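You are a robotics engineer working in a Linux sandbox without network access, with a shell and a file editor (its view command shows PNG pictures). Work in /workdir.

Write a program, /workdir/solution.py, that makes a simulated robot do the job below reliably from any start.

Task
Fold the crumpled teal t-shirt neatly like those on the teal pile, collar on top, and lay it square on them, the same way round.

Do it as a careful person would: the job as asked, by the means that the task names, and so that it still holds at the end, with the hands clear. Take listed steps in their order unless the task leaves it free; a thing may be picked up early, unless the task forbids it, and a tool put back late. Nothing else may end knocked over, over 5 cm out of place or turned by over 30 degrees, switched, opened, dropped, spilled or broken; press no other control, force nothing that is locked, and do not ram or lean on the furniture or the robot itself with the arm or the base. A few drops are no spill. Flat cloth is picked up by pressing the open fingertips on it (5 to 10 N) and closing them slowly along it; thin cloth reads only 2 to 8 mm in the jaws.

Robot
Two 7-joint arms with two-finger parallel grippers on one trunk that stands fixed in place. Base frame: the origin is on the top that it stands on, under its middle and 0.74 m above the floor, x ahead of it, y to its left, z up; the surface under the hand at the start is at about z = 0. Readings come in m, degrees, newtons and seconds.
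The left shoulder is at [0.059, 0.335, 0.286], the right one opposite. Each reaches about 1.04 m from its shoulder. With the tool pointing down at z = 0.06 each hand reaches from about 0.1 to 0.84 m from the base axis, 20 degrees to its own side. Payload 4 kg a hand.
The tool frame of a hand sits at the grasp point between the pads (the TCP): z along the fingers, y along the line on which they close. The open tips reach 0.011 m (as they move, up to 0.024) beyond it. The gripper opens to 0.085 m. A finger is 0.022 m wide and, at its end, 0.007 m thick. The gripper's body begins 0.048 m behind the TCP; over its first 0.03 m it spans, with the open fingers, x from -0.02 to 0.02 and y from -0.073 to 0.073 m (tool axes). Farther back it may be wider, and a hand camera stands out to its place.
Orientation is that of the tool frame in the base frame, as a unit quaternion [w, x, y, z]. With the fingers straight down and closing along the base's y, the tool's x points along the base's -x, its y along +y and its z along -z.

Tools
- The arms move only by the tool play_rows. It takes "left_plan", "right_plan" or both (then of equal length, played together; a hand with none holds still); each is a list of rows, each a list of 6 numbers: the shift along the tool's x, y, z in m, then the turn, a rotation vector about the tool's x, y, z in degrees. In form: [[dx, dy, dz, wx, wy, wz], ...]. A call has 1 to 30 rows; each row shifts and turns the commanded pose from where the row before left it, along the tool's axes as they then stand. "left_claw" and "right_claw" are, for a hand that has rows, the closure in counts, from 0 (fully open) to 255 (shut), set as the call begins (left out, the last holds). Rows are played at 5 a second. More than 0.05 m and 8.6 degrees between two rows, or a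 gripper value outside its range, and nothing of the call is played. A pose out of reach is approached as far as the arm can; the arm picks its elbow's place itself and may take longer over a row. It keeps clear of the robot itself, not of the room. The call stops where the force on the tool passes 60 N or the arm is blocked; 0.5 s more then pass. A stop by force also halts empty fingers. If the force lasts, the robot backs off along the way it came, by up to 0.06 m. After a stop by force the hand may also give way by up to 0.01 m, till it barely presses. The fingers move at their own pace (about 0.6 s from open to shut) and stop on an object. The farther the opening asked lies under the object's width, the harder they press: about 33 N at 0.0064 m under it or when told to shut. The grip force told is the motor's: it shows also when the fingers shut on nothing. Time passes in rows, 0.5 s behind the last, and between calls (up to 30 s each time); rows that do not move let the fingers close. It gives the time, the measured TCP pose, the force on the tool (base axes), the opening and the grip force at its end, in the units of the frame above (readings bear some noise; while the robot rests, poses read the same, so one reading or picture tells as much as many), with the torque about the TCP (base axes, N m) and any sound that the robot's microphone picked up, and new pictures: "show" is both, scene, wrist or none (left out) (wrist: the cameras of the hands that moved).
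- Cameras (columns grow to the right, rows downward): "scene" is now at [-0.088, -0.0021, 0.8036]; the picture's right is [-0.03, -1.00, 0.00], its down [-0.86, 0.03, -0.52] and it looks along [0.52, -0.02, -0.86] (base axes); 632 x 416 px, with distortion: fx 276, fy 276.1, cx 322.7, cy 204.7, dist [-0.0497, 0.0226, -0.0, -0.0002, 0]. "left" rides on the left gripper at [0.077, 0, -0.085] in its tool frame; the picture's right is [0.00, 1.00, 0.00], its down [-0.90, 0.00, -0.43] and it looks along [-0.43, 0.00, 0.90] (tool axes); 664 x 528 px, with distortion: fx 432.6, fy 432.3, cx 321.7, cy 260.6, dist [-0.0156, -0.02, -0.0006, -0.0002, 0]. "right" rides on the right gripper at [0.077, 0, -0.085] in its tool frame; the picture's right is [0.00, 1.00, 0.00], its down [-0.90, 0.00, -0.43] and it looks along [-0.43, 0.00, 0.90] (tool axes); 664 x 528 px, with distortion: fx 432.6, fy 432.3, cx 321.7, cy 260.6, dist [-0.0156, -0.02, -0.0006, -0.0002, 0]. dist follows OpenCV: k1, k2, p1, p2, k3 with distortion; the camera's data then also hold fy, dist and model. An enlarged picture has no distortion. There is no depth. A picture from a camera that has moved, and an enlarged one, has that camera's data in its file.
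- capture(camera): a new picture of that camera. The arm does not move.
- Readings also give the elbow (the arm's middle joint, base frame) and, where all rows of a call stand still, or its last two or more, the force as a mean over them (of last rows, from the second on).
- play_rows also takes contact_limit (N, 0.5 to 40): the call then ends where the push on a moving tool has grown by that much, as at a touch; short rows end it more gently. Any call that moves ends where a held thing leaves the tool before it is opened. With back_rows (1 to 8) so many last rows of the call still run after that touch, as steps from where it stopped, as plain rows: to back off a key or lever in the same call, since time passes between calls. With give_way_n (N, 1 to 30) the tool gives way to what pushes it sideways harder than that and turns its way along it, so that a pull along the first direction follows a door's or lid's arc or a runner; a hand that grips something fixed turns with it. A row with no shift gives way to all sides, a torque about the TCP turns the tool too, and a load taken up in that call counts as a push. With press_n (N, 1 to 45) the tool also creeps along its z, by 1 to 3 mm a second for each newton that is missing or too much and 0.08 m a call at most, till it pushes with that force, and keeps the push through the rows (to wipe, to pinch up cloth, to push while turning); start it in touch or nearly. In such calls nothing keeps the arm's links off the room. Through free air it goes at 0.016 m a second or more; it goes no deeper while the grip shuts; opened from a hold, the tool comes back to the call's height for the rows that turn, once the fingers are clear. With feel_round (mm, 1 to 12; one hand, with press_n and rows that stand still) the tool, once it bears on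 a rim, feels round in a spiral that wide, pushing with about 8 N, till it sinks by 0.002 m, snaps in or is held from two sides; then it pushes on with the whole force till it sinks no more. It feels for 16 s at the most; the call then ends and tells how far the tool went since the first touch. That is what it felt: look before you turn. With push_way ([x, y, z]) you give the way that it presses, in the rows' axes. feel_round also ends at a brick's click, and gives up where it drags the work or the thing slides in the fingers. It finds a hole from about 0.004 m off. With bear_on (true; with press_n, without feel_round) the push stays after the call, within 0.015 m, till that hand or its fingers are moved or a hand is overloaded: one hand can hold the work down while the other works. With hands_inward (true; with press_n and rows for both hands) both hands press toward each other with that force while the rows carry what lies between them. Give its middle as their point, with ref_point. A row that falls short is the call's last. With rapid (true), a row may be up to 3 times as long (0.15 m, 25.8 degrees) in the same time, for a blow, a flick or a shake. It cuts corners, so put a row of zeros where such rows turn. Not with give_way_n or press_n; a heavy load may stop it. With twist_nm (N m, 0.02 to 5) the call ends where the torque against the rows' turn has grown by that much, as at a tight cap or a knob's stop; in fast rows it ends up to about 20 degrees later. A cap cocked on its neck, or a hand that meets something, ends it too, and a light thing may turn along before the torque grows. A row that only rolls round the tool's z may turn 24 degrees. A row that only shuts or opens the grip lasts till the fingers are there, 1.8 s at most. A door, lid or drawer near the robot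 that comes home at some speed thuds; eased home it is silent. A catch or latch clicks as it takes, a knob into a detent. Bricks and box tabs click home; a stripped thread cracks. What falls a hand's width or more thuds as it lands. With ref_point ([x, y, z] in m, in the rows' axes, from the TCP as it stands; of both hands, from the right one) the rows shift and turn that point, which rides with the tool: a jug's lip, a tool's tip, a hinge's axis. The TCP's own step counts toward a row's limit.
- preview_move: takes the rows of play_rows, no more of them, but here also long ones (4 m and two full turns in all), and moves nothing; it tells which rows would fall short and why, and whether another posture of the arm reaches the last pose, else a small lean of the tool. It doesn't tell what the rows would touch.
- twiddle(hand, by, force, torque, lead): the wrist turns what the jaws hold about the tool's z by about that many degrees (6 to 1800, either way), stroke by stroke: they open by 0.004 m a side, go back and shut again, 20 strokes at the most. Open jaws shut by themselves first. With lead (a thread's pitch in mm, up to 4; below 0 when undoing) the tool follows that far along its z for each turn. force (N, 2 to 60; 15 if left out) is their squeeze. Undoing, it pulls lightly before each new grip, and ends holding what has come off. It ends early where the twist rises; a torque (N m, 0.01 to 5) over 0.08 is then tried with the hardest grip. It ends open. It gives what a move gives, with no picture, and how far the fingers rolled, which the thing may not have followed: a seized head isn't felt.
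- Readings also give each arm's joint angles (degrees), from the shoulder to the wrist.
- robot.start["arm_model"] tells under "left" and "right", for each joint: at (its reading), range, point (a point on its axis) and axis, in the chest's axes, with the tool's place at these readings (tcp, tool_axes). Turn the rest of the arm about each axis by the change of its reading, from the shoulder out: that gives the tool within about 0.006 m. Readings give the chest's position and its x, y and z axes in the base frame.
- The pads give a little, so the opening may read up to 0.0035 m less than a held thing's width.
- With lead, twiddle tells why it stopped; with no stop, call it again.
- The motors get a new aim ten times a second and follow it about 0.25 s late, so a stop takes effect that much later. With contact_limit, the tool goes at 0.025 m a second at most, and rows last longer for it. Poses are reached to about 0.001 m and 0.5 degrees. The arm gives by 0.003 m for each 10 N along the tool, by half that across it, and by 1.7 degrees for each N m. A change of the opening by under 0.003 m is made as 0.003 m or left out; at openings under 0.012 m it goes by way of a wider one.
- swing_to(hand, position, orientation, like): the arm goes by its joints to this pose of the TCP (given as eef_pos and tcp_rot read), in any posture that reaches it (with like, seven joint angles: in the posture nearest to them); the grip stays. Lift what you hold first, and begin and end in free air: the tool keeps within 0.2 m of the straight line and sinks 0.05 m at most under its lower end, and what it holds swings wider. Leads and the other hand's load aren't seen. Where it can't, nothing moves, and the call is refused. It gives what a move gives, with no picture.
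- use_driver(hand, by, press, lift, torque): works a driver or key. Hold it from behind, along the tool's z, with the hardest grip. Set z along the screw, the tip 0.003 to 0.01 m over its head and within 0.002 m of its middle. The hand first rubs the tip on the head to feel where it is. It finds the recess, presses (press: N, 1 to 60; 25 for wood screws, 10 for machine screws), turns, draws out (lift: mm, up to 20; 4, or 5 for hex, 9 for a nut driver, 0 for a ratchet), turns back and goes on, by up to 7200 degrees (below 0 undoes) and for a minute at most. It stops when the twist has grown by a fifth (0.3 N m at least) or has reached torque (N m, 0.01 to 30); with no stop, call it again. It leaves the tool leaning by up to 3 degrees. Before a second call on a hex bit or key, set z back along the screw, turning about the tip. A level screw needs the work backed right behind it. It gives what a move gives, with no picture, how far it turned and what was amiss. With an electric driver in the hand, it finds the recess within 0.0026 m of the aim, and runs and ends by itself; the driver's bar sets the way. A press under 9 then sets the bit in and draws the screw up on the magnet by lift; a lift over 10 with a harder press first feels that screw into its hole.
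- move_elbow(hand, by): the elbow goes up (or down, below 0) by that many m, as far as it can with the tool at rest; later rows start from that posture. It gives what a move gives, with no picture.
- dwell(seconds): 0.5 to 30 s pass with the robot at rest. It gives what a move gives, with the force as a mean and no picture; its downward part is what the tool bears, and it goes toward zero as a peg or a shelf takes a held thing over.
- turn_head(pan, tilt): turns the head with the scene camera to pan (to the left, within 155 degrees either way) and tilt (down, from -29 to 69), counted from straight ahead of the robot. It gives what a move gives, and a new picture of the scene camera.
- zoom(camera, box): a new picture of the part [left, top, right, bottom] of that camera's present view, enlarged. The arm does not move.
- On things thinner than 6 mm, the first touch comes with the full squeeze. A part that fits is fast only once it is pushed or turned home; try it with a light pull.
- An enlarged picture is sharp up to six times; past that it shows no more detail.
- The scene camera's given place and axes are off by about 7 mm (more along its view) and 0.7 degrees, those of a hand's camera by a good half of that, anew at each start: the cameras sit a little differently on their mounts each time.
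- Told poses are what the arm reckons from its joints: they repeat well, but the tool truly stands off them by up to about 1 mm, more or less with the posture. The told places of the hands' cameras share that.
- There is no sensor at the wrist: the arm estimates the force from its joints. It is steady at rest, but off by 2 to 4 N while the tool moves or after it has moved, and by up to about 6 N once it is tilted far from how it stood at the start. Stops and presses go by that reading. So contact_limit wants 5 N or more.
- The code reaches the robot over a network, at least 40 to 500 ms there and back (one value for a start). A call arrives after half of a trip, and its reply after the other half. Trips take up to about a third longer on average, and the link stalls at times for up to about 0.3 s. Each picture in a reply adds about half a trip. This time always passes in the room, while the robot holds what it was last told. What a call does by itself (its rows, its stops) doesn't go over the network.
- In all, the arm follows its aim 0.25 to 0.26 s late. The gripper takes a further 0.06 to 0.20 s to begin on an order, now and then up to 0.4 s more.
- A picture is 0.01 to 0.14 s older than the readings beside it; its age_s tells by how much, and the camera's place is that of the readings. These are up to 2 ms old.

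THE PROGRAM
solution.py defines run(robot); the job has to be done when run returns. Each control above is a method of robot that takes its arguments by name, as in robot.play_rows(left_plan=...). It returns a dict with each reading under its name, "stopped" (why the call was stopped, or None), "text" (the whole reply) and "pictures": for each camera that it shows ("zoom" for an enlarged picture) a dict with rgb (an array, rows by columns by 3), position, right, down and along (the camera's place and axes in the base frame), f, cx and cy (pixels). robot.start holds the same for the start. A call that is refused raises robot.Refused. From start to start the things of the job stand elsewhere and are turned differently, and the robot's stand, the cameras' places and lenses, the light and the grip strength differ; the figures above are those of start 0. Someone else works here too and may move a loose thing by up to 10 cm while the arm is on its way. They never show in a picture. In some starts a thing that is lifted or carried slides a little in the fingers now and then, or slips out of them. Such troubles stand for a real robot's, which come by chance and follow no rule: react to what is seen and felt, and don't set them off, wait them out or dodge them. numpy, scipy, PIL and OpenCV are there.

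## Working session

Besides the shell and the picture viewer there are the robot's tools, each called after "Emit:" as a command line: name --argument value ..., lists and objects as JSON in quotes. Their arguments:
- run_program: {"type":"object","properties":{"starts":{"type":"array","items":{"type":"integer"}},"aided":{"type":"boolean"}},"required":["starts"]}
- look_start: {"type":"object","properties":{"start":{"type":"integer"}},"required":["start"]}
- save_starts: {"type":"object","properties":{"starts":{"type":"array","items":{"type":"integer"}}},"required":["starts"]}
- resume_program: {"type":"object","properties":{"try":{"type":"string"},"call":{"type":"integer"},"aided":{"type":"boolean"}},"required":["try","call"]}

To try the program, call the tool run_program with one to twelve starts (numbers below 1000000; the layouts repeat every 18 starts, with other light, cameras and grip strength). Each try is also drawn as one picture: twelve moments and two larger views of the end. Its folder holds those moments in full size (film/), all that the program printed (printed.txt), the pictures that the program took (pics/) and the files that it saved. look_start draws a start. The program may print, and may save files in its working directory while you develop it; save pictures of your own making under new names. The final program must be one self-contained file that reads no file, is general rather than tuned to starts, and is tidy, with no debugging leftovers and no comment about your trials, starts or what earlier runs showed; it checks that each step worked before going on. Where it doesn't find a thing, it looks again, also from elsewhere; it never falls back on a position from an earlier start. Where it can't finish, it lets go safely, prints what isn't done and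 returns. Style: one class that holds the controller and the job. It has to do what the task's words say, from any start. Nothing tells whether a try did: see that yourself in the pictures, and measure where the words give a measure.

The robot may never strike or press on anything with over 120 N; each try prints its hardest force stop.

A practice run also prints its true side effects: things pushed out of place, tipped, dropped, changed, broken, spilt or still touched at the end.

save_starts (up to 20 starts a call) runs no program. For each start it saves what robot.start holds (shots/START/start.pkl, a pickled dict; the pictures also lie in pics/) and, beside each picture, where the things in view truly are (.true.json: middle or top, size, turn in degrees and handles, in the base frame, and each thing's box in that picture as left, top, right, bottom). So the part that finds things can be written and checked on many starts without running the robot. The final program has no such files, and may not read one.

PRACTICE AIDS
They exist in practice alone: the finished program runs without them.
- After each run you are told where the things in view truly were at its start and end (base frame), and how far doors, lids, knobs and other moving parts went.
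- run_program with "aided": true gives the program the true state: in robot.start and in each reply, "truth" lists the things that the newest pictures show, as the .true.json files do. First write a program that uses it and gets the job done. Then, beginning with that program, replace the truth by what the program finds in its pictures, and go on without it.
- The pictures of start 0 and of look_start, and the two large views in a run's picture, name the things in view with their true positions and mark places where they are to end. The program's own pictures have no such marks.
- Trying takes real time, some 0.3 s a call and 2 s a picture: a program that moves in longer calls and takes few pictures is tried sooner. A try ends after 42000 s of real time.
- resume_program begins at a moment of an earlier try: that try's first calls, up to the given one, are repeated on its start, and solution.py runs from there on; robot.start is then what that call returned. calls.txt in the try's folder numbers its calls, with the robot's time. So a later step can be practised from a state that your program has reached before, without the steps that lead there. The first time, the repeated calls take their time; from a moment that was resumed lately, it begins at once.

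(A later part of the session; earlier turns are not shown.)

```bash
cd /workdir; head -c 29000 src/p4_class.py
```

```text
class ShirtFolder:
    """The controller and the job. A step that goes wrong raises RuntimeError; the job then lets go and looks again."""

    V = dict(hem=(0, 0.032, 0.014, 35), side=(90, 0.036, 25, 0.7), sleeve=(0.022, 0.012), up=(0, 0.04, 25),
             carry=(0, 0.06, 0.012, 45))

    def __init__(self, robot):
        self.robot = robot
        self.reply = robot.start
        self.mounts = {name: np.zeros(6) for name in ('scene', *HANDS)}
        self.pose = {}
        for hand in HANDS:
            forearm = bearing(np.subtract(self.reply[f'{hand}_eef_pos'], self.reply[f'{hand}_elbow']))
            self.pose[hand] = read_pose(self.reply, hand, forearm - SIDE[hand] * self.reply[f'{hand}_joint angles'][6])
        self.holding = set()
        self.scene = self.table = self.room = self.pile = self.hub = self.expected = self.places = None
        self.collar_angle = None
        self.draws = 0

    # ------------------------------------------------------------ moving

    def move(self, ways, step=0.048, opening=None, **options):
        """Plays the rows that lead each hand through its poses; tells whether a touch ended them."""
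        if opening is not None:
            options.update({f'{hand}_claw': round(255 * (1 - opening / FULL_OPENING)) for hand in ways})
        ahead = in_rows(self.pose, ways, step)
        shortfalls = 0
        while shortfalls < 4 and (count := min(30, len(next(iter(ahead.values()))))):
            rows = {f'{hand}_plan': rows_between([self.pose[hand], *poses[:count]]) for hand, poses in ahead.items()}
            self.reply = self.robot.play_rows(**rows, **options)
            if not self.reply['stopped'] and 'out of reach' not in self.reply['text']:
                self.pose.update({hand: poses[count - 1] for hand, poses in ahead.items()})
                ahead = {hand: poses[count:] for hand, poses in ahead.items()}
                continue
            self.read_poses(ways)
            if self.reply['stopped']:
                if 'contact_limit' in options:
                    return True
                raise RuntimeError(self.reply['stopped'])
            shortfalls += 1
            scale = [1, 1, 1, 0.002, 0.002, 0.002]
            reached = sum(distance(poses[:count] * scale, self.pose[hand] * scale) for hand, poses in ahead.items()).argmin()
            ahead = in_rows(self.pose, {hand: poses[reached + 1 + shortfalls:] for hand, poses in ahead.items()}, step)
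        if max(distance(self.pose[hand][:3], way[-1][:3]) for hand, way in ways.items()) > 0.025:
            raise RuntimeError('a hand fell short of its pose')
        return False

    def read_poses(self, hands):
        self.pose.update({hand: read_pose(self.reply, hand, self.pose[hand][3]) for hand in hands})

    def set_jaws(self, hands, opening):
        self.move({hand: [self.pose[hand]] for hand in hands}, opening=opening)

    def travel(self, goals, least=-0.004, opening=None):
        """Takes empty hands to their goals, together or one after the other; False if there is no clear way."""
        orders = [[list(goals)]] + [[[hand] for hand in order] for order in itertools.permutations(goals) if len(goals) > 1]
        for order in orders:
            at, legs = dict(self.pose), []
            for hands in order:
                arches = {hand: orbit(hand, at[hand], goals[hand], 6) for hand in hands}
                for arch in arches.values():
                    arch[:, 2] = np.maximum(arch[:, 2], 0.12)
                found = plans([(arches, 0)], [CARRYING] * 6, at, least=least)
                if not found:
                    break
                legs.append({hand: [*found[0].tracks[hand], goals[hand]] for hand in hands})
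                at.update({hand: goals[hand] for hand in hands})
            else:
                for leg in legs:
                    self.move(leg, opening=opening)
                return True
        return False

    def go(self, goals, opening=None):
        if not any(self.travel(goals, least, opening) for least in (0.005, -0.01, -0.04, -0.1)):
            raise RuntimeError('there is no clear way for the hands')

    def park(self):
        """Takes the hands out of the scene camera's view of the work."""
        goals = {hand: PARK[hand] + [0, 0, 0, np.clip(self.pose[hand][3], -100, 100), 0, 0] for hand in HANDS
                 if distance(self.pose[hand][:3], PARK[hand][:3]) > 0.01}
        if goals:
            self.go(goals)
            self.read_poses(goals)

    def let_go(self):
        """Lowers what the hands hold onto the table, opens them and parks them."""
        if self.holding:
            hands = list(self.holding)
            self.holding.clear()
            if max(self.pose[hand][2] for hand in hands) > 0.09:
                over = self.hub - np.mean([self.pose[hand][:2] for hand in hands], 0)
                tracks = {hand: np.array([[*(self.pose[hand][:2] + over), z, self.pose[hand][3], 0, 0]
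                                          for z in (max(self.pose[hand][2], 0.2), 0.07)]) for hand in hands}
                for plan in plans([(tracks, 0)], [CARRYING] * 2, self.pose)[:1]:
                    self.move(plan.tracks)
            self.set_jaws(hands, 0.05)
        low = {hand: [pose + [0, 0, 0.12 - pose[2], 0, 0, 0]] for hand, pose in self.pose.items() if pose[2] < 0.1}
        if low:
            self.move(low)
        self.park()

    # ------------------------------------------------------------ holding cloth

    def pinch(self, choices, give, opening, shape, layers=2, base=0.0):
        """Pinches the cloth at the start of the easiest of these choices of tracks, and returns the plan."""
        for plan in plans(choices, give, self.pose, regrip=True):
            if self.travel({hand: track[0] + [0, 0, 0.07, 0, 0, 0] for hand, track in plan.tracks.items()}, opening=opening):
                break
        else:
            raise RuntimeError('the hands cannot reach the cloth there')
        if shape and self.has_moved(shape):
            raise RuntimeError('the shirt has been moved')
        ways = {}
        for hand, track in plan.tracks.items():
            low = base - 0.0043 + 0.7 * LAYER * layers + 0.011 * np.sin(np.radians(np.linalg.norm(track[0, 4:])))
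            ways[hand] = [np.r_[track[0, :2], low + above, track[0, 3:]] for above in (0.025, 0.006, 0)]
        self.move(ways)
        self.holding |= set(ways)
        self.set_jaws(ways, 0)
        self.check_hold()
        return plan

    def check_hold(self):
        if any(self.reply[f'{hand}_opening'] < 0.0009 for hand in self.holding):
            raise RuntimeError('a hand has no cloth')

    def carry(self, tracks, step=0.045):
        self.move(tracks, step)
        self.check_hold()

    def set_down(self, tracks, opening, step=0.045):
        """Carries the cloth along withdrawn tracks, lets go of it and parks."""
        self.carry({hand: track[:-2] for hand, track in tracks.items()}, step)
        self.set_jaws(tracks, opening)
        self.holding.clear()
        self.move({hand: track[-2:] for hand, track in tracks.items()})
        self.park()

    # ------------------------------------------------------------ looking

    def capture(self, camera):
        return remounted(self.robot.capture(camera=camera)['pictures'][camera], self.mounts[camera])

    def aim_head(self, pan):
        self.reply = self.robot.turn_head(pan=pan, tilt=62)
        self.scene = self.reply['pictures']['scene']

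    def zoom(self, points):
        """An enlarged scene picture that shows these points."""
        pixels = project(self.scene, points)
        size = np.array(self.scene['rgb'].shape[1::-1]) - 1
        box = np.r_[np.clip(pixels.min(0), 0, size - 40), np.clip(pixels.max(0), 40, size)]
        return remounted(self.robot.zoom(camera='scene', box=[int(v) for v in box])['pictures']['zoom'], self.mounts['scene'])

    def zoom_round(self, centre, radius):
        return self.zoom(at_height(centre + radius * heading(np.arange(0, 360, 45)), 0.0))

    def look_down(self, point):
        """A picture from a hand's camera straight above this point."""
        choices = []
        for hand, turn in itertools.product(HANDS, range(-135, 180, 45)):
            azimuth = bearing(point - SHOULDER[hand][:2]) + turn
            pose = np.r_[point, 0.47, azimuth, 17 * heading(azimuth)]
            pose[:3] -= tool_axes(pose) @ [0.077, 0, -0.085 - TIP]
            choices.append(({hand: pose[None]}, 0))
        for plan in plans(choices, [(RIGID, 4, 4)], self.pose):
            (hand, track), = plan.tracks.items()
            if self.travel({hand: track[0]}, opening=FULL_OPENING):
                return self.capture(hand)
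        raise RuntimeError('no camera gets above that place')

    def other_views(self):
        """Pictures of the table from further places, for a thing that has not been found."""
        for pan in (45, -45):
            self.aim_head(pan)
            picture = self.capture('scene')
            self.aim_head(0)
            yield picture
        for point in ([0.3, 0.55], [0.3, -0.55], [0.3, 0.15], [0.3, -0.15]):
            if sample(self.table, point):
                picture = self.look_down(np.array(point))
                self.park()
                yield picture

    def shapes_in(self, picture, z, least=0.008, beside_pile=False):
        """The teal things that a picture shows on the table, taken to lie at height z; the largest first."""
        image = top_view(picture, z)
        unseen = morph(image.max(-1) == 0, cv2.MORPH_DILATE, 0.005)
        if beside_pile:
            corners = np.vstack([at_height(self.pile.corners, height) for height in (0, self.pile.top)]) - picture['position']
            hidden = picture['position'] + corners * (z - picture['position'][2]) / corners[:, 2:]
            image[morph(filled(hidden[:, :2]), cv2.MORPH_DILATE, 0.012)] = 0
        shapes = [shape_of(mask, image) for mask in cloth_patches(image, least) if (mask & self.table).sum() > 0.5 * mask.sum()]
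        for shape in shapes:
            shape.z, shape.whole = z, not (shape.mask & unseen).any()
        return shapes

    def find_shirt(self, z=0.004):
        def pictures():
            yield self.zoom_round(self.expected, 0.33)
            yield self.zoom_round(self.hub, 0.7)
            yield from self.other_views()

        for picture in pictures():
            for shirt in self.shapes_in(picture, z, beside_pile=True)[:1]:
                if not shirt.whole or picture['f'] < 450:
                    shirt = (self.shapes_in(self.zoom_round(shirt.centre, 0.38), z, beside_pile=True) or [shirt])[0]
                self.expected = shirt.centre
                return shirt
        raise RuntimeError('the shirt is nowhere in sight')

    def has_moved(self, shape):
        """Whether cloth now shows where this shape had none."""
        now = self.shapes_in(self.zoom_round(shape.centre, 0.33), shape.z, 0.002, beside_pile=True)
        before = morph(shape.mask, cv2.MORPH_DILATE, 0.006)
        return sum((other.mask & ~before).sum() for other in now) * CELL ** 2 > 0.0007

    # ------------------------------------------------------------ getting to know the table

    def calibrate(self):
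        """Finds how the cameras sit on their mounts, from views of the table's grain; returns those views."""
        views = []
        first = {hand: np.sign(self.pose[hand][3]) for hand in HANDS}
        for x, y, turn, lean in ((0.41, 0.24, 65, 0), (0.42, 0.22, 0, 15), (0.38, 0.25, -65, 0)):
            self.go({hand: np.array([x, y * SIDE[hand], 0.33, turn * first[hand], lean, 0]) for hand in HANDS}, FULL_OPENING)
            views += [(hand, self.capture(hand)) for hand in HANDS]
        self.park()
        views += [('scene', self.zoom_round([0.3, y], 0.3)) for y in (0.18, -0.18)]
        self.mounts, agreeing = mount_errors(views[::-1])
        if agreeing < 20:
            print('The cameras could hardly be checked against each other.')
        return [remounted(picture, self.mounts[name]) for name, picture in views]

    def survey(self):
        self.aim_head(0)
        views = self.calibrate()
        overview = self.capture('scene')
        image = top_view(overview)
        cloth = np.any([np.zeros(SHAPE, bool), *cloth_patches(image, 0.002)], 0)
        labels = ndimage.label(morph(wood_mask(image) | morph(cloth, cv2.MORPH_DILATE, 0.012), cv2.MORPH_CLOSE, 0.015))[0]
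        seen = ndimage.binary_fill_holes(labels == np.bincount(labels[labels > 0]).argmax())
        self.table = filled(cell_points(np.argwhere(seen)[::20]))
        self.find_pile(itertools.chain([overview], views, self.other_views()))
        self.park()
        self.plan_places(seen)
        self.expected = self.hub

    def find_pile(self, pictures):
        tried = []
        for picture in pictures:
            for shape in sorted(self.shapes_in(picture, 0.03, 0.002), key=lambda shape: -shape.printed):
                if all(distance(shape.centre, point) > 0.15 for point in tried) and shape.printed > 0.0002:
                    tried.append(shape.centre)
                    if self.measure_pile(shape.centre):
                        return
        raise RuntimeError('the pile is nowhere in sight')

    def measure_pile(self, guess):
        """Measures the pile near this point from above; False if what lies there is none."""
        top, rays = self.pile.top if self.pile else 0.04, []
        for _ in range(4):
            point = guess if rays or self.pile else guess + 0.07 * unit(self.pose['left'][:2] + self.pose['right'][:2] - 2 * guess)
            picture = self.look_down(point)
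            shapes = [shape for shape in self.shapes_in(picture, top - 0.008) if distance(shape.centre, guess) < 0.17]
            if not shapes:
                return False
            shape = max(shapes, key=lambda shape: shape.printed)
            if shape.printed < 0.0003:
                return False
            rays.append((picture['position'], at_height(shape.marks.mean(0), shape.z)))
            guess = box_round(shape.edge)[0]
            if distance(point, guess) < 0.03 and shape.whole:
                break
        if not self.pile and distance(rays[0][0], rays[-1][0]) > 0.04:
            top = np.clip(crossing([rays[0], rays[-1]])[2], 0.015, 0.12)
            shape = min(self.shapes_in(picture, top - 0.008), key=lambda shape: distance(shape.centre, guess))
        centre, length, width, angle = box_round(shape.edge)
        if shape.area < 0.86 * length * width or not 0.15 < length < 0.3:
            return False
        mark = shape.marks.mean(0)
        angle += 180 * ((mark - centre) @ heading(angle) > 0)
        self.pile = SimpleNamespace(centre=centre, length=length, width=width, angle=angle, top=top, mark=mark,
                                    origin=centre - length / 2 * heading(angle),
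                                    corners=spot(np.array([[1, 1], [1, -1], [-1, -1], [-1, 1]]) * [length / 2, width / 2], centre, angle))
        return True

    def plan_places(self, seen):
        """Works out where on the free table each way of laying the shirt leaves the next steps within reach."""
        free = seen & ~morph(filled(self.pile.corners), cv2.MORPH_DILATE, 0.01)
        for x, y, radius in ((0.06, 0.33, 0.06), (0.06, -0.33, 0.06), (0.0, 0.0, 0.05), (0.04, 0.0, 0.04)):
            free &= ~filled([x, y] + radius * heading(np.arange(0, 360, 20)))
        self.room = CELL * (ndimage.distance_transform_edt(free) - ndimage.distance_transform_edt(~free))

        def pair(*points):
            return np.array([[[*point, 0, 0, 0, 0]] for point in points], float)

        def mirrored(points):
            return np.vstack([points, np.multiply(points, [1, -1])])

        hanging = np.array([[[0, y, z, 0, 0, 0] for z in (0.1, 0.4)] for y in (0.2, -0.2)])
        self.hub = self.ranked_places(mirrored([[-0.13, 0.1], [0.13, 0.1], [0, 0.22]]), [hanging], [0])[0].origin
        self.places = {
            'line': self.ranked_places(mirrored([[0, 0.03], [0.25, 0.1], [0.44, 0.13], [0.48, 0.04]]),
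                                       [lay_track(LINE_DEPTH, 0, 0)[None, :-2], pair((0, 0), (0.43, 0.08)), pair((0, 0), (0.43, -0.08))]),
            'spread': self.ranked_places(mirrored([[-0.06, 0], [-0.02, 0.24], [0.14, 0.18], [0.3, 0.16], [0.3, 0]]),
                                         [np.array([lay_track(SPREAD_DEPTH, y, 0)[:-2] for y in (0.21, -0.21)]), pair((0.27, 0.14), (0.27, -0.14))])}
        flat = mirrored([[-0.015, 0.16], [-0.015, 0.05], [0.12, 0.16], [0.23, 0.19], SLEEVE_TIP - [0.015, 0], [0.38, 0.14], [0.405, 0.05]])
        sleeve, corner = SLEEVE_TIP - [0.015, 0.005], np.array([-0.014, HEM_WIDTH / 2])
        moves = [np.array([lay_track(HEM_DEPTH, y, self.V['hem'][3]) for y in (0.145, -0.145)]),
                 self.side_tracks([corner, sleeve], 1), self.side_tracks([corner * [1, -1], sleeve * [1, -1]], -1),
                 self.hem_tracks([-0.014, -0.014], 0.19)]
        self.places['flat'] = self.ranked_places(flat, moves)[:14]
        for place in self.places['flat']:
            for tracks in moves[1:]:
                found = plans([(way, 0) for way in either_way(placed(tracks, place.origin, place.angle))], FOLDING, PARK, regrip=True)
                place.cost += found[0].cost if found else 30

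    def ranked_places(self, footprint, moves, angles=range(-180, 180, 15)):
        """The best origin at each angle for a footprint that must lie free and moves that must be easy, best first."""
        grid = np.stack(np.meshgrid(np.arange(0, 0.66, 0.0125), np.arange(-0.66, 0.66, 0.0125)), -1).reshape(-1, 2)
        places, footprint = [], np.vstack([footprint, (footprint + footprint.mean(0)) / 2, footprint.mean(0)])
        for angle in angles:
            crowding = (np.maximum(1 - sample(self.room, spot(footprint, grid[:, None], angle)) / 0.03, 0) ** 2).sum(1)
            keep = np.argsort(crowding)[:800]
            cost = crowding[keep]
            for tracks in moves:
                poses = placed(tracks, 0, angle)[:, None] + np.c_[grid[keep], np.zeros((len(keep), 4))][:, None]
                cost = cost + np.min([sum(awkwardness(hand, track).mean(-1) for hand, track in way.items())
                                      for way in either_way(poses)], 0)
            cost = cost + (distance(spot(footprint.mean(0), grid[keep], angle), [0.33, 0]) / 0.3) ** 2
            places.append(SimpleNamespace(origin=grid[keep[cost.argmin()]], angle=angle, cost=cost.min()))
        return sorted(places, key=lambda place: place.cost)

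    # ------------------------------------------------------------ spreading the shirt

    def draw_out(self, shirt):
        """Takes the cloth by a tip, draws it out in a line and spreads it between that tip and the far one."""
        tips = sorted(corners(shirt.edge, least=25), key=lambda tip: -distance(tip.point, shirt.centre))[:3]
        choices, places = [], []
        for (rank, tip), hand in itertools.product(enumerate(tips), HANDS):
            other = HANDS[hand == 'left']
            start = np.r_[tip.point + 0.018 * tip.inward, 0, bearing(tip.inward), 0, 0]
            lays = [(place, placed(lay_track(LINE_DEPTH, 0, 0)[:-2], place.origin, place.angle)) for place in self.places['line']]
            costs = [place.cost + awkwardness(hand, lay).mean() + awkwardness(other, lay[1] * [1, 1, 0, 1, 1, 1])
                     + 8 * max(0, SIDE[hand] * heading(place.angle)[1] + 0.5) for place, lay in lays]
            for k in np.argsort(costs)[:2]:
                place, lay = lays[k]
                lay[:, 3], lay[-1, 2] = start[3], 0.025
                rise = [start + share * (lay[0] - start) + [0, 0, 0.06, 0, 0, 0] for share in (0.2, 0.6)]
                choices.append(({hand: np.vstack([start, rise, lay])}, costs[k] + 5 * ((rank - self.draws) % len(tips))))
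                places.append(place)
        self.draws += 1
        plan = self.pinch(choices, [GRABBING] + [DANGLING] * 8, 0.045, shirt)
        (hand, track), = plan.tracks.items()
        other = HANDS[hand == 'left']
        self.carry({hand: track[1:]})
        self.expected = spot([0.22, 0], places[plan.choice].origin, places[plan.choice].angle)
        self.take_far_tip(hand, other)
        self.hang(SPREAD_DEPTH, stretch=True)
        self.lay('spread', SPREAD_DEPTH, (1, -1), 0)

    def take_far_tip(self, hand, other):
        refused = []
        while True:
            line = self.find_shirt()
            farthest = distance(line.edge, self.pose[hand][:2]).max()
            tips = [tip for tip in corners(line.edge, 0.02, 35) if distance(tip.point, self.pose[hand][:2]) > farthest - 0.08]
            if not tips:
                raise RuntimeError('the cloth shows no far tip')
            choices = [({other: np.r_[tip.point + 0.013 * tip.inward, 0, bearing(tip.inward) + 90, 0, 0][None]},
                        self.tip_cost(tip, farthest - distance(tip.point, self.pose[hand][:2]))
                        + 20 * sum(distance(tip.point, point) < 0.04 for point in refused)) for tip in tips]
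            plan = self.pinch(choices, [GRABBING], 0.034, line)
            if self.reply[f'{other}_opening'] < 0.0055 or len(refused) == 2:
                return
            refused.append(tips[plan.choice].point)
            self.set_jaws([other], 0.034)
            self.holding.discard(other)
            self.move({other: [self.pose[other] + [0, 0, 0.1, 0, 0, 0]]})
            self.go({other: PARK[other] + [0, 0, 0, np.clip(self.pose[other][3], -100, 100), 0, 0]})

    def tip_cost(self, tip, shortfall):
        return shortfall / 0.02 - tip.turn / 8

    def pinch_pair(self, grips, give, opening, shape):
        """Pinches two (point, closing angle) grips so that the hands can then hold the cloth up side by side."""
        choices = []
        for way in either_way([np.r_[point, 0, closing + 90, 0, 0] for point, closing in grips]):
            span = distance(way['left'][:2], way['right'][:2])
            turn = wrapped(bearing(way['left'][:2] - way['right'][:2]) - 90)
            choices.append((swing_tracks(way, self.side_by_side(span), [0, 0.18, 0.3, 0.35]), (turn / 90) ** 2))
        self.pinch(choices, [give] + [CARRYING] * 3, opening, shape)

    def side_by_side(self, span):
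        return {hand: self.hub + [0, SIDE[hand] * span / 2] for hand in HANDS}

    def span(self):
        return distance(self.pose['left'][:2], self.pose['right'][:2])

    def hang(self, depth, stretch):
        """Holds the cloth up between the hands, over the middle of the free table."""
        high = depth + 0.05
        tracks = swing_tracks(self.pose, self.side_by_side(min(self.span(), 0.4)), [0.1, 0.2, (0.2 + high) / 2 + 0.03, high, high])
        found = plans([(tracks, 0)], [CARRYING] * 5, self.pose, least=-0.012)
        if not found:
            raise RuntimeError('the hands cannot lift the cloth from there')
        self.carry(found[0].tracks)
        if stretch:
            apart = {hand: [self.pose[hand] + [0, SIDE[hand] * (0.5 - self.span()) / 2, 0, 0, 0, 0]] for hand in HANDS}
            self.move(apart, 0.01, contact_limit=5)
            self.check_hold()

    def lay(self, kind, depth, left_sides, lean, slack=0.012):
        """Lays the hanging cloth at a place of this kind; left_sides tells on which side of it the left hand may be."""
        span = self.span() - slack
        ways = [(place, side, wrapped(place.angle - 90 + 90 * side)) for place in self.places[kind] for side in left_sides]
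        ways = sorted(ways, key=lambda way: way[0].cost + (way[2] / 75) ** 4)[:6]
        choices = []
        for place, side, turn in ways:
            lays = {hand: placed(lay_track(depth, side * SIDE[hand] * span / 2, lean), place.origin, place.angle) for hand in HANDS}
            swing = swing_tracks(self.pose, {hand: lays[hand][0] for hand in HANDS}, np.linspace(self.pose['left'][2], depth + 0.04, 4))
            for hand in HANDS:
                lays[hand][:, 3] = swing[hand][-1, 3]
            choices.append(({hand: np.vstack([swing[hand][1:-1], lays[hand]]) for hand in HANDS}, place.cost))
        found = plans(choices, [CARRYING] * 7 + [LANDING] * 3, self.pose)
        if not found:
            raise RuntimeError('there is no place to lay the cloth')
        place = ways[found[0].choice][0]
        self.expected = spot([depth / 2, 0], place.origin, place.angle)
        self.set_down(found[0].tracks, 0.035)

    def spread_by_sleeves(self, shirt, cuff):
        """Takes an open cuff and the end that lies farthest from it, which lays the hem bare."""
        far = shirt.edge[distance(shirt.edge, cuff.middle).argmax()]
        near = shirt.edge[distance(shirt.edge, far) < 0.035]
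        inward = unit(near.mean(0) - far + 0.01 * unit(shirt.centre - far))
        grips = [(cuff.middle + 0.014 * cuff.inward, bearing(cuff.inward)), (far + 0.018 * inward, bearing(inward))]
        self.pinch_pair(grips, GRABBING, 0.038, shirt)
        self.hang(SPREAD_DEPTH, stretch=True)
        self.lay('spread', SPREAD_DEPTH, (1, -1), 0)

    def spread_by_hem(self, shirt, hem):
        """Holds the shirt up by the corners of its hem and lays it out flat on its front."""
        skew, opening, inset, lean = self.V['hem']
        grips = [(point + inset * (hem.inward + sign * hem.across), bearing(hem.inward) - sign * skew)
                 for point, sign in zip(hem.points, (1, -1))]
        self.pinch_pair(grips, PINCHING, opening, shirt)
        self.hang(HEM_DEPTH, stretch=False)
        self.lay('flat', HEM_DEPTH, (1,) if self.front_faces_robot() else (-1,), lean, slack=-0.005)

    def front_faces_robot(self):
        """Whether the scene camera sees the print on the shirt that hangs by its hem."""
        chest = np.array([[*(self.hub + [0, y]), z] for y, z in itertools.product((-0.11, 0.11), (0.09, 0.3))])
        picture = self.zoom(chest)
        region = np.zeros(picture['rgb'].shape[:2], np.uint8)
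        cv2.fillConvexPoly(region, cv2.convexHull(project(picture, chest).astype(np.int32)), 1)
        return (print_mask(picture['rgb']) & (region > 0)).sum() > 0.004 * region.sum()

    # ------------------------------------------------------------ folding

    def side_tracks(self, points, side):
        """Tracks, in the shirt's frame, that fold these points of its edge in over the fold line on this side."""
        closing, _, lean, rise = self.V['side']
        line = self.pile.width / 2
        grips = [np.array(point) + ([0.014, -0.013 * side] if point[0] < 0.15 else [-self.V['sleeve'][1], -self.V['sleeve'][0] * side]) for point in points]
        return np.array([fold_track(grip, [grip[0], 2 * side * line - grip[1]], closing, lean, rise, 0.012) for grip in grips])

    def hem_tracks(self, ends, fold, middle=0.0):
        """Tracks, in the shirt's frame, that fold the hem, which ends here on the left and right, up over the fold line."""
        closing, _, lean = self.V['up']
        grips = [(end + 0.014, middle + sign * (self.pile.width / 2 - 0.027)) for end, sign in zip(ends, (1, -1))]
        return np.array([fold_track(grip, (2 * fold - grip[0], grip[1]), closing, lean, 0.75, 0.016) for grip in grips])

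    def fold(self, frame, tracks, opening, layers):
        choices = [(way, 0) for way in either_way(placed(tracks, frame.origin, frame.angle))]
        plan = self.pinch(choices, FOLDING, opening, frame.shape, layers)
        self.set_down({hand: track[1:] for hand, track in plan.tracks.items()}, 0.03, 0.03)

    def fold_side(self, frame, side):
        edge = frame.edge * [1, side]
        hem, upper = edge[edge[:, 0] < 0.12], edge[edge[:, 0] > 0.2]
        points = np.array([hem[(hem @ [-1, 1]).argmax()], upper[(upper @ [0.25, 1]).argmax()]]) * [1, side]
        self.fold(frame, self.side_tracks(points, side), self.V['side'][1], 2)

    def fold_hem(self, frame):
        ends = [np.min(frame.edge[abs(frame.edge[:, 1] - sign * (self.pile.width / 2 - 0.027)) < 0.008, 0]) for sign in (1, -1)]
        self.fold(frame, self.hem_tracks(ends, frame.length - self.pile.length), self.V['up'][1], 4)

    def put_on_pile(self, packet):
        """Hangs the folded shirt from its fold and draws it over the pile, which turns its collar to the top."""
        closing, opening, inset, lean = self.V['carry']
        pile, depth = self.pile, packet.length - inset
        high = depth + pile.top + 0.05
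        lift = placed([[along, 0, z, closing + 90, 0, 0] for along, z in ((inset, 0), (0.04, 0.06), (0.12, 0.17), (0.16, high))],
                      packet.origin, packet.angle)
        end = (pile.length - packet.length) / 2 + inset
        way = [(pile.length + 0.045, high, 0), (pile.length + 0.045, depth + 0.025, 0.2), (pile.length - 0.02, depth + 0.02, 0.3),
               (pile.length / 2 - 0.025, depth / 2 + pile.top + 0.02, 0.7), (end + 0.02, pile.top + 0.043, 1), (end, pile.top + 0.016, 1)]
        put = placed(withdrawn([[along, 0, z, 0, share * l
```

```bash
cd /workdir; tail -c +29001 src/p4_class.py; cat dev/devwrap.py dev/e6.py dev/kin.py
```

```text
ean, 0] for along, z, share in way]), pile.origin, pile.angle)
        choices = []
        for hand, turns in itertools.product(HANDS, (-360, 0)):
            put[:, 3] = lift[0, 3] + (pile.angle + 180 - packet.angle) % 360 + turns
            choices.append(({hand: np.vstack([lift, orbit(hand, lift[-1], put[0], 3), put])}, 0))
        plan = self.pinch(choices, [(5, 18, 2)] + [(10, 25, 25)] * 6 + [(1, 20, 20)] * 4 + [(1, 15, 6)] * 2 + [LANDING] * 2, opening, packet.shape, 8)
        (hand, track), = plan.tracks.items()
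        self.carry({hand: track[1:4]}, 0.035)
        self.carry({hand: track[4:8]})
        self.set_down({hand: track[8:]}, 0.05, 0.025)


import time, os, re, builtins, pickle, traceback
np.set_printoptions(precision=3, suppress=True, linewidth=200)
_log=open('log.txt','a',buffering=1)
def log(*a): builtins.print(*a,file=_log)
def start_no(): return int(re.findall(r'start(\d+)',os.getcwd())[-1])
class Spy:
    max_calls=260; max_wall=6300; max_t=330
    def __init__(s,robot): s.r=robot; s.start=robot.start; s.Refused=robot.Refused; s.n=0; s.t0=time.time(); s.truth=None; s.piles=None; s.t=0
    def __getattr__(s,name):
        def call(**k):
            if s.n>s.max_calls or time.time()-s.t0>s.max_wall or s.t>s.max_t: log('GUARD'); builtins.print('GUARD',s.n,s.t); raise SystemExit
            r=getattr(s.r,name)(**k); s.n+=1; s.t=r.get('t',s.t)
            if name=='play_rows':
                hs=[h for h in HANDS if h+'_plan' in k]
                log(f"{s.n} t={r['t']} w={time.time()-s.t0:.0f} n={len(k[hs[0]+'_plan'])} {str(r['stopped'] or '')[:60]}",*[f"{h[0]}: {read_pose(r,h,0)[:3]} {read_pose(r,h,0)[3:].round()} F{np.array(r[h+'_wrist_force']).round()} o={r[h+'_opening']} e{np.round(r[h+'_elbow'],2)} j{np.round(r[h+'_joint angles']).astype(int)}" for h in hs])
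                for ln in r['text'].split('\n'):
                    if 'reach' in ln or 'sound' in ln or 'heard' in ln: log('     !',ln[:200])
            else: log(s.n,name,k)
            T=r.get('truth') or []
            for t in T:
                if 'own_corners' in t: s.truth=t
            s.piles=[t for t in T if 'folded' in t['name'] and 'own_corners' not in t] or s.piles
            return r
        return call
def traced(cls):
    for name in 'survey draw_out take_far_tip spread_by_sleeves spread_by_hem front_faces_robot fold_side fold_hem put_on_pile let_go has_moved measure_pile find_shirt'.split():
        def wrap(f,name=name):
            def g(self,*a,**k):
                if name not in('has_moved','find_shirt','front_faces_robot','measure_pile'): log('==',name)
                r=f(self,*a,**k)
                if name=='find_shirt':
                    t=self.robot.truth or {}
                    log(f'   LOOK {self.robot.n} area={r.area:.3f} print={r.printed:.4f}',{k:np.array(t[k])[...,:2].tolist() if k!='lies_open' and k!='top_z' else t[k] for k in('own_corners','neck','lies_open','top_z') if k in t})
                elif name=='measure_pile' and r: log('   pile',{k:np.round(v,3).tolist() for k,v in vars(self.pile).items() if k!='corners'},[(p['centre'],p.get('yaw')) for p in self.robot.piles or []])
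                elif name=='survey': pickle.dump(self.mounts,open('mounts.pkl','wb')); log('   hub',self.hub,*[f'\n   {k}: '+' '.join(f'{p.origin.round(2)}{p.angle}:{p.cost:.1f}' for p in sorted(v,key=lambda p:p.cost)[:7]) for k,v in self.places.items()])
                elif isinstance(r,(bool,np.bool_)) and (r or name!='has_moved'): log('  ',name,r)
                return r
            return g
        setattr(cls,name,wrap(getattr(cls,name)))
traced(ShirtFolder)
def run(robot):
    s=ShirtFolder(Spy(robot)); k=(start_no()//18)%12
    s.V=dict(hem=[(0,0.032,0.014,0),(45,0.035,0.014,35),(90,0.035,0.016,35),(0,0.032,0.014,35)][k%4],
           side=[(90,0.036,0,0.7),(90,0.036,30,0.7),(0,0.036,20,0.7)][k%3],sleeve=[(0.035,0.03),(0.02,0.01)][k//6],
           up=[(0,0.04,0),(0,0.04,30),(90,0.032,20),(0,0.034,30)][(k//3)%4],
           carry=[(0,0.06,0.012,45),(0,0.045,0.008,20),(90,0.06,0.02,45),(0,0.075,0.02,55)][(k+k//4)%4])
    log(s.V); s.survey(); hems=0; story=[]
    for n in range(7):
        try:
            sh=s.find_shirt()
            H=[e for e in square_ends(sh.edge,(0.27,0.35),0.09,0.025) if e.flaw<1.7]; C=[e for e in square_ends(sh.edge,(0.08,0.12),0.035,0.01) if e.flaw<1.6]
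            log('   hems',[(round(e.width,3),round(e.flaw,2)) for e in H],'cuffs',[(round(e.width,3),round(e.flaw,2)) for e in C])
            if H:
                f=squared_up(sh,bearing(H[0].inward)); log('   flat?',f.length,f.width)
                if f.length>0.375 and sh.printed<0.0002 and sh.area>0.115: break
            if H and sh.area>0.08: story.append('hem'); s.spread_by_hem(sh,H[0])
            elif C and sh.area>0.06: story.append('cuff'); s.spread_by_sleeves(sh,C[0])
            else: story.append('draw'); s.draw_out(sh)
        except RuntimeError as e: log('TROUBLE',e); story.append(str(e)[:40]); s.let_go()
        if s.robot.t>190: print(story,'gave up'); return
    else: print(story,'gave up'); return
    try:
        half=f.width/2; s.fold_side(f,1)
        f=squared_up(s.find_shirt(),f.angle); log('   half',f.length,f.width); d=half-f.width/2
        f.origin=spot([0,d],f.origin,f.angle); f.edge=f.edge-[0,d]; s.fold_side(f,-1)
        f=squared_up(s.find_shirt(0.008),f.angle); log('   strip',f.length,f.width); s.fold_hem(f)
        f=squared_up(s.find_shirt(0.015),f.angle); log('   packet',f.length,f.width); s.put_on_pile(f)
        s.look_down(s.pile.centre); s.park(); s.zoom_round(s.pile.centre,0.2); log('   END',s.robot.truth,s.robot.piles); story.append('put')
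    except RuntimeError as e: log('TROUBLE',e); story.append(str(e)[:40]); s.let_go()
    print(story)
import numpy as np, pickle
from scipy.spatial.transform import Rotation as Rot
class Arm:
    def __init__(s,m,chest=np.array([0,0,0.2858])):
        s.at=np.radians(m['at']); s.lim=np.radians(m['range']); s.pt=np.array(m['point'])+chest; s.ax=np.array(m['axis']); s.ax/=np.linalg.norm(s.ax,axis=1)[:,None]
        s.tcp=np.array(m['tcp'])+chest; s.R=np.array(m['tool_axes']).T
    def fk(s,q):
        R=np.eye(3);t=np.zeros(3);P=[];A=[]
        for i in range(7):
            P.append(R@s.pt[i]+t);A.append(R@s.ax[i])
            Ri=Rot.from_rotvec(s.ax[i]*(q[i]-s.at[i])).as_matrix()
            t=t+R@(s.pt[i]-Ri@s.pt[i]);R=R@Ri
        return R@s.tcp+t,R@s.R,np.array(P),np.array(A)
    def ik(s,q,p,R,it=30):
        q=q.copy()
        for _ in range(it):
            p0,R0,P,A=s.fk(q)
            e=np.r_[p-p0,0.3*Rot.from_matrix(R@R0.T).as_rotvec()]
            if np.linalg.norm(e)<1e-4: break
            J=np.vstack([np.cross(A,p0-P).T,0.3*A.T])
            dq=J.T@np.linalg.solve(J@J.T+1e-4*np.eye(6),e)
            q=np.clip(q+np.clip(dq,-.2,.2),s.lim[:,0],s.lim[:,1])
        return q,np.linalg.norm(e)
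```

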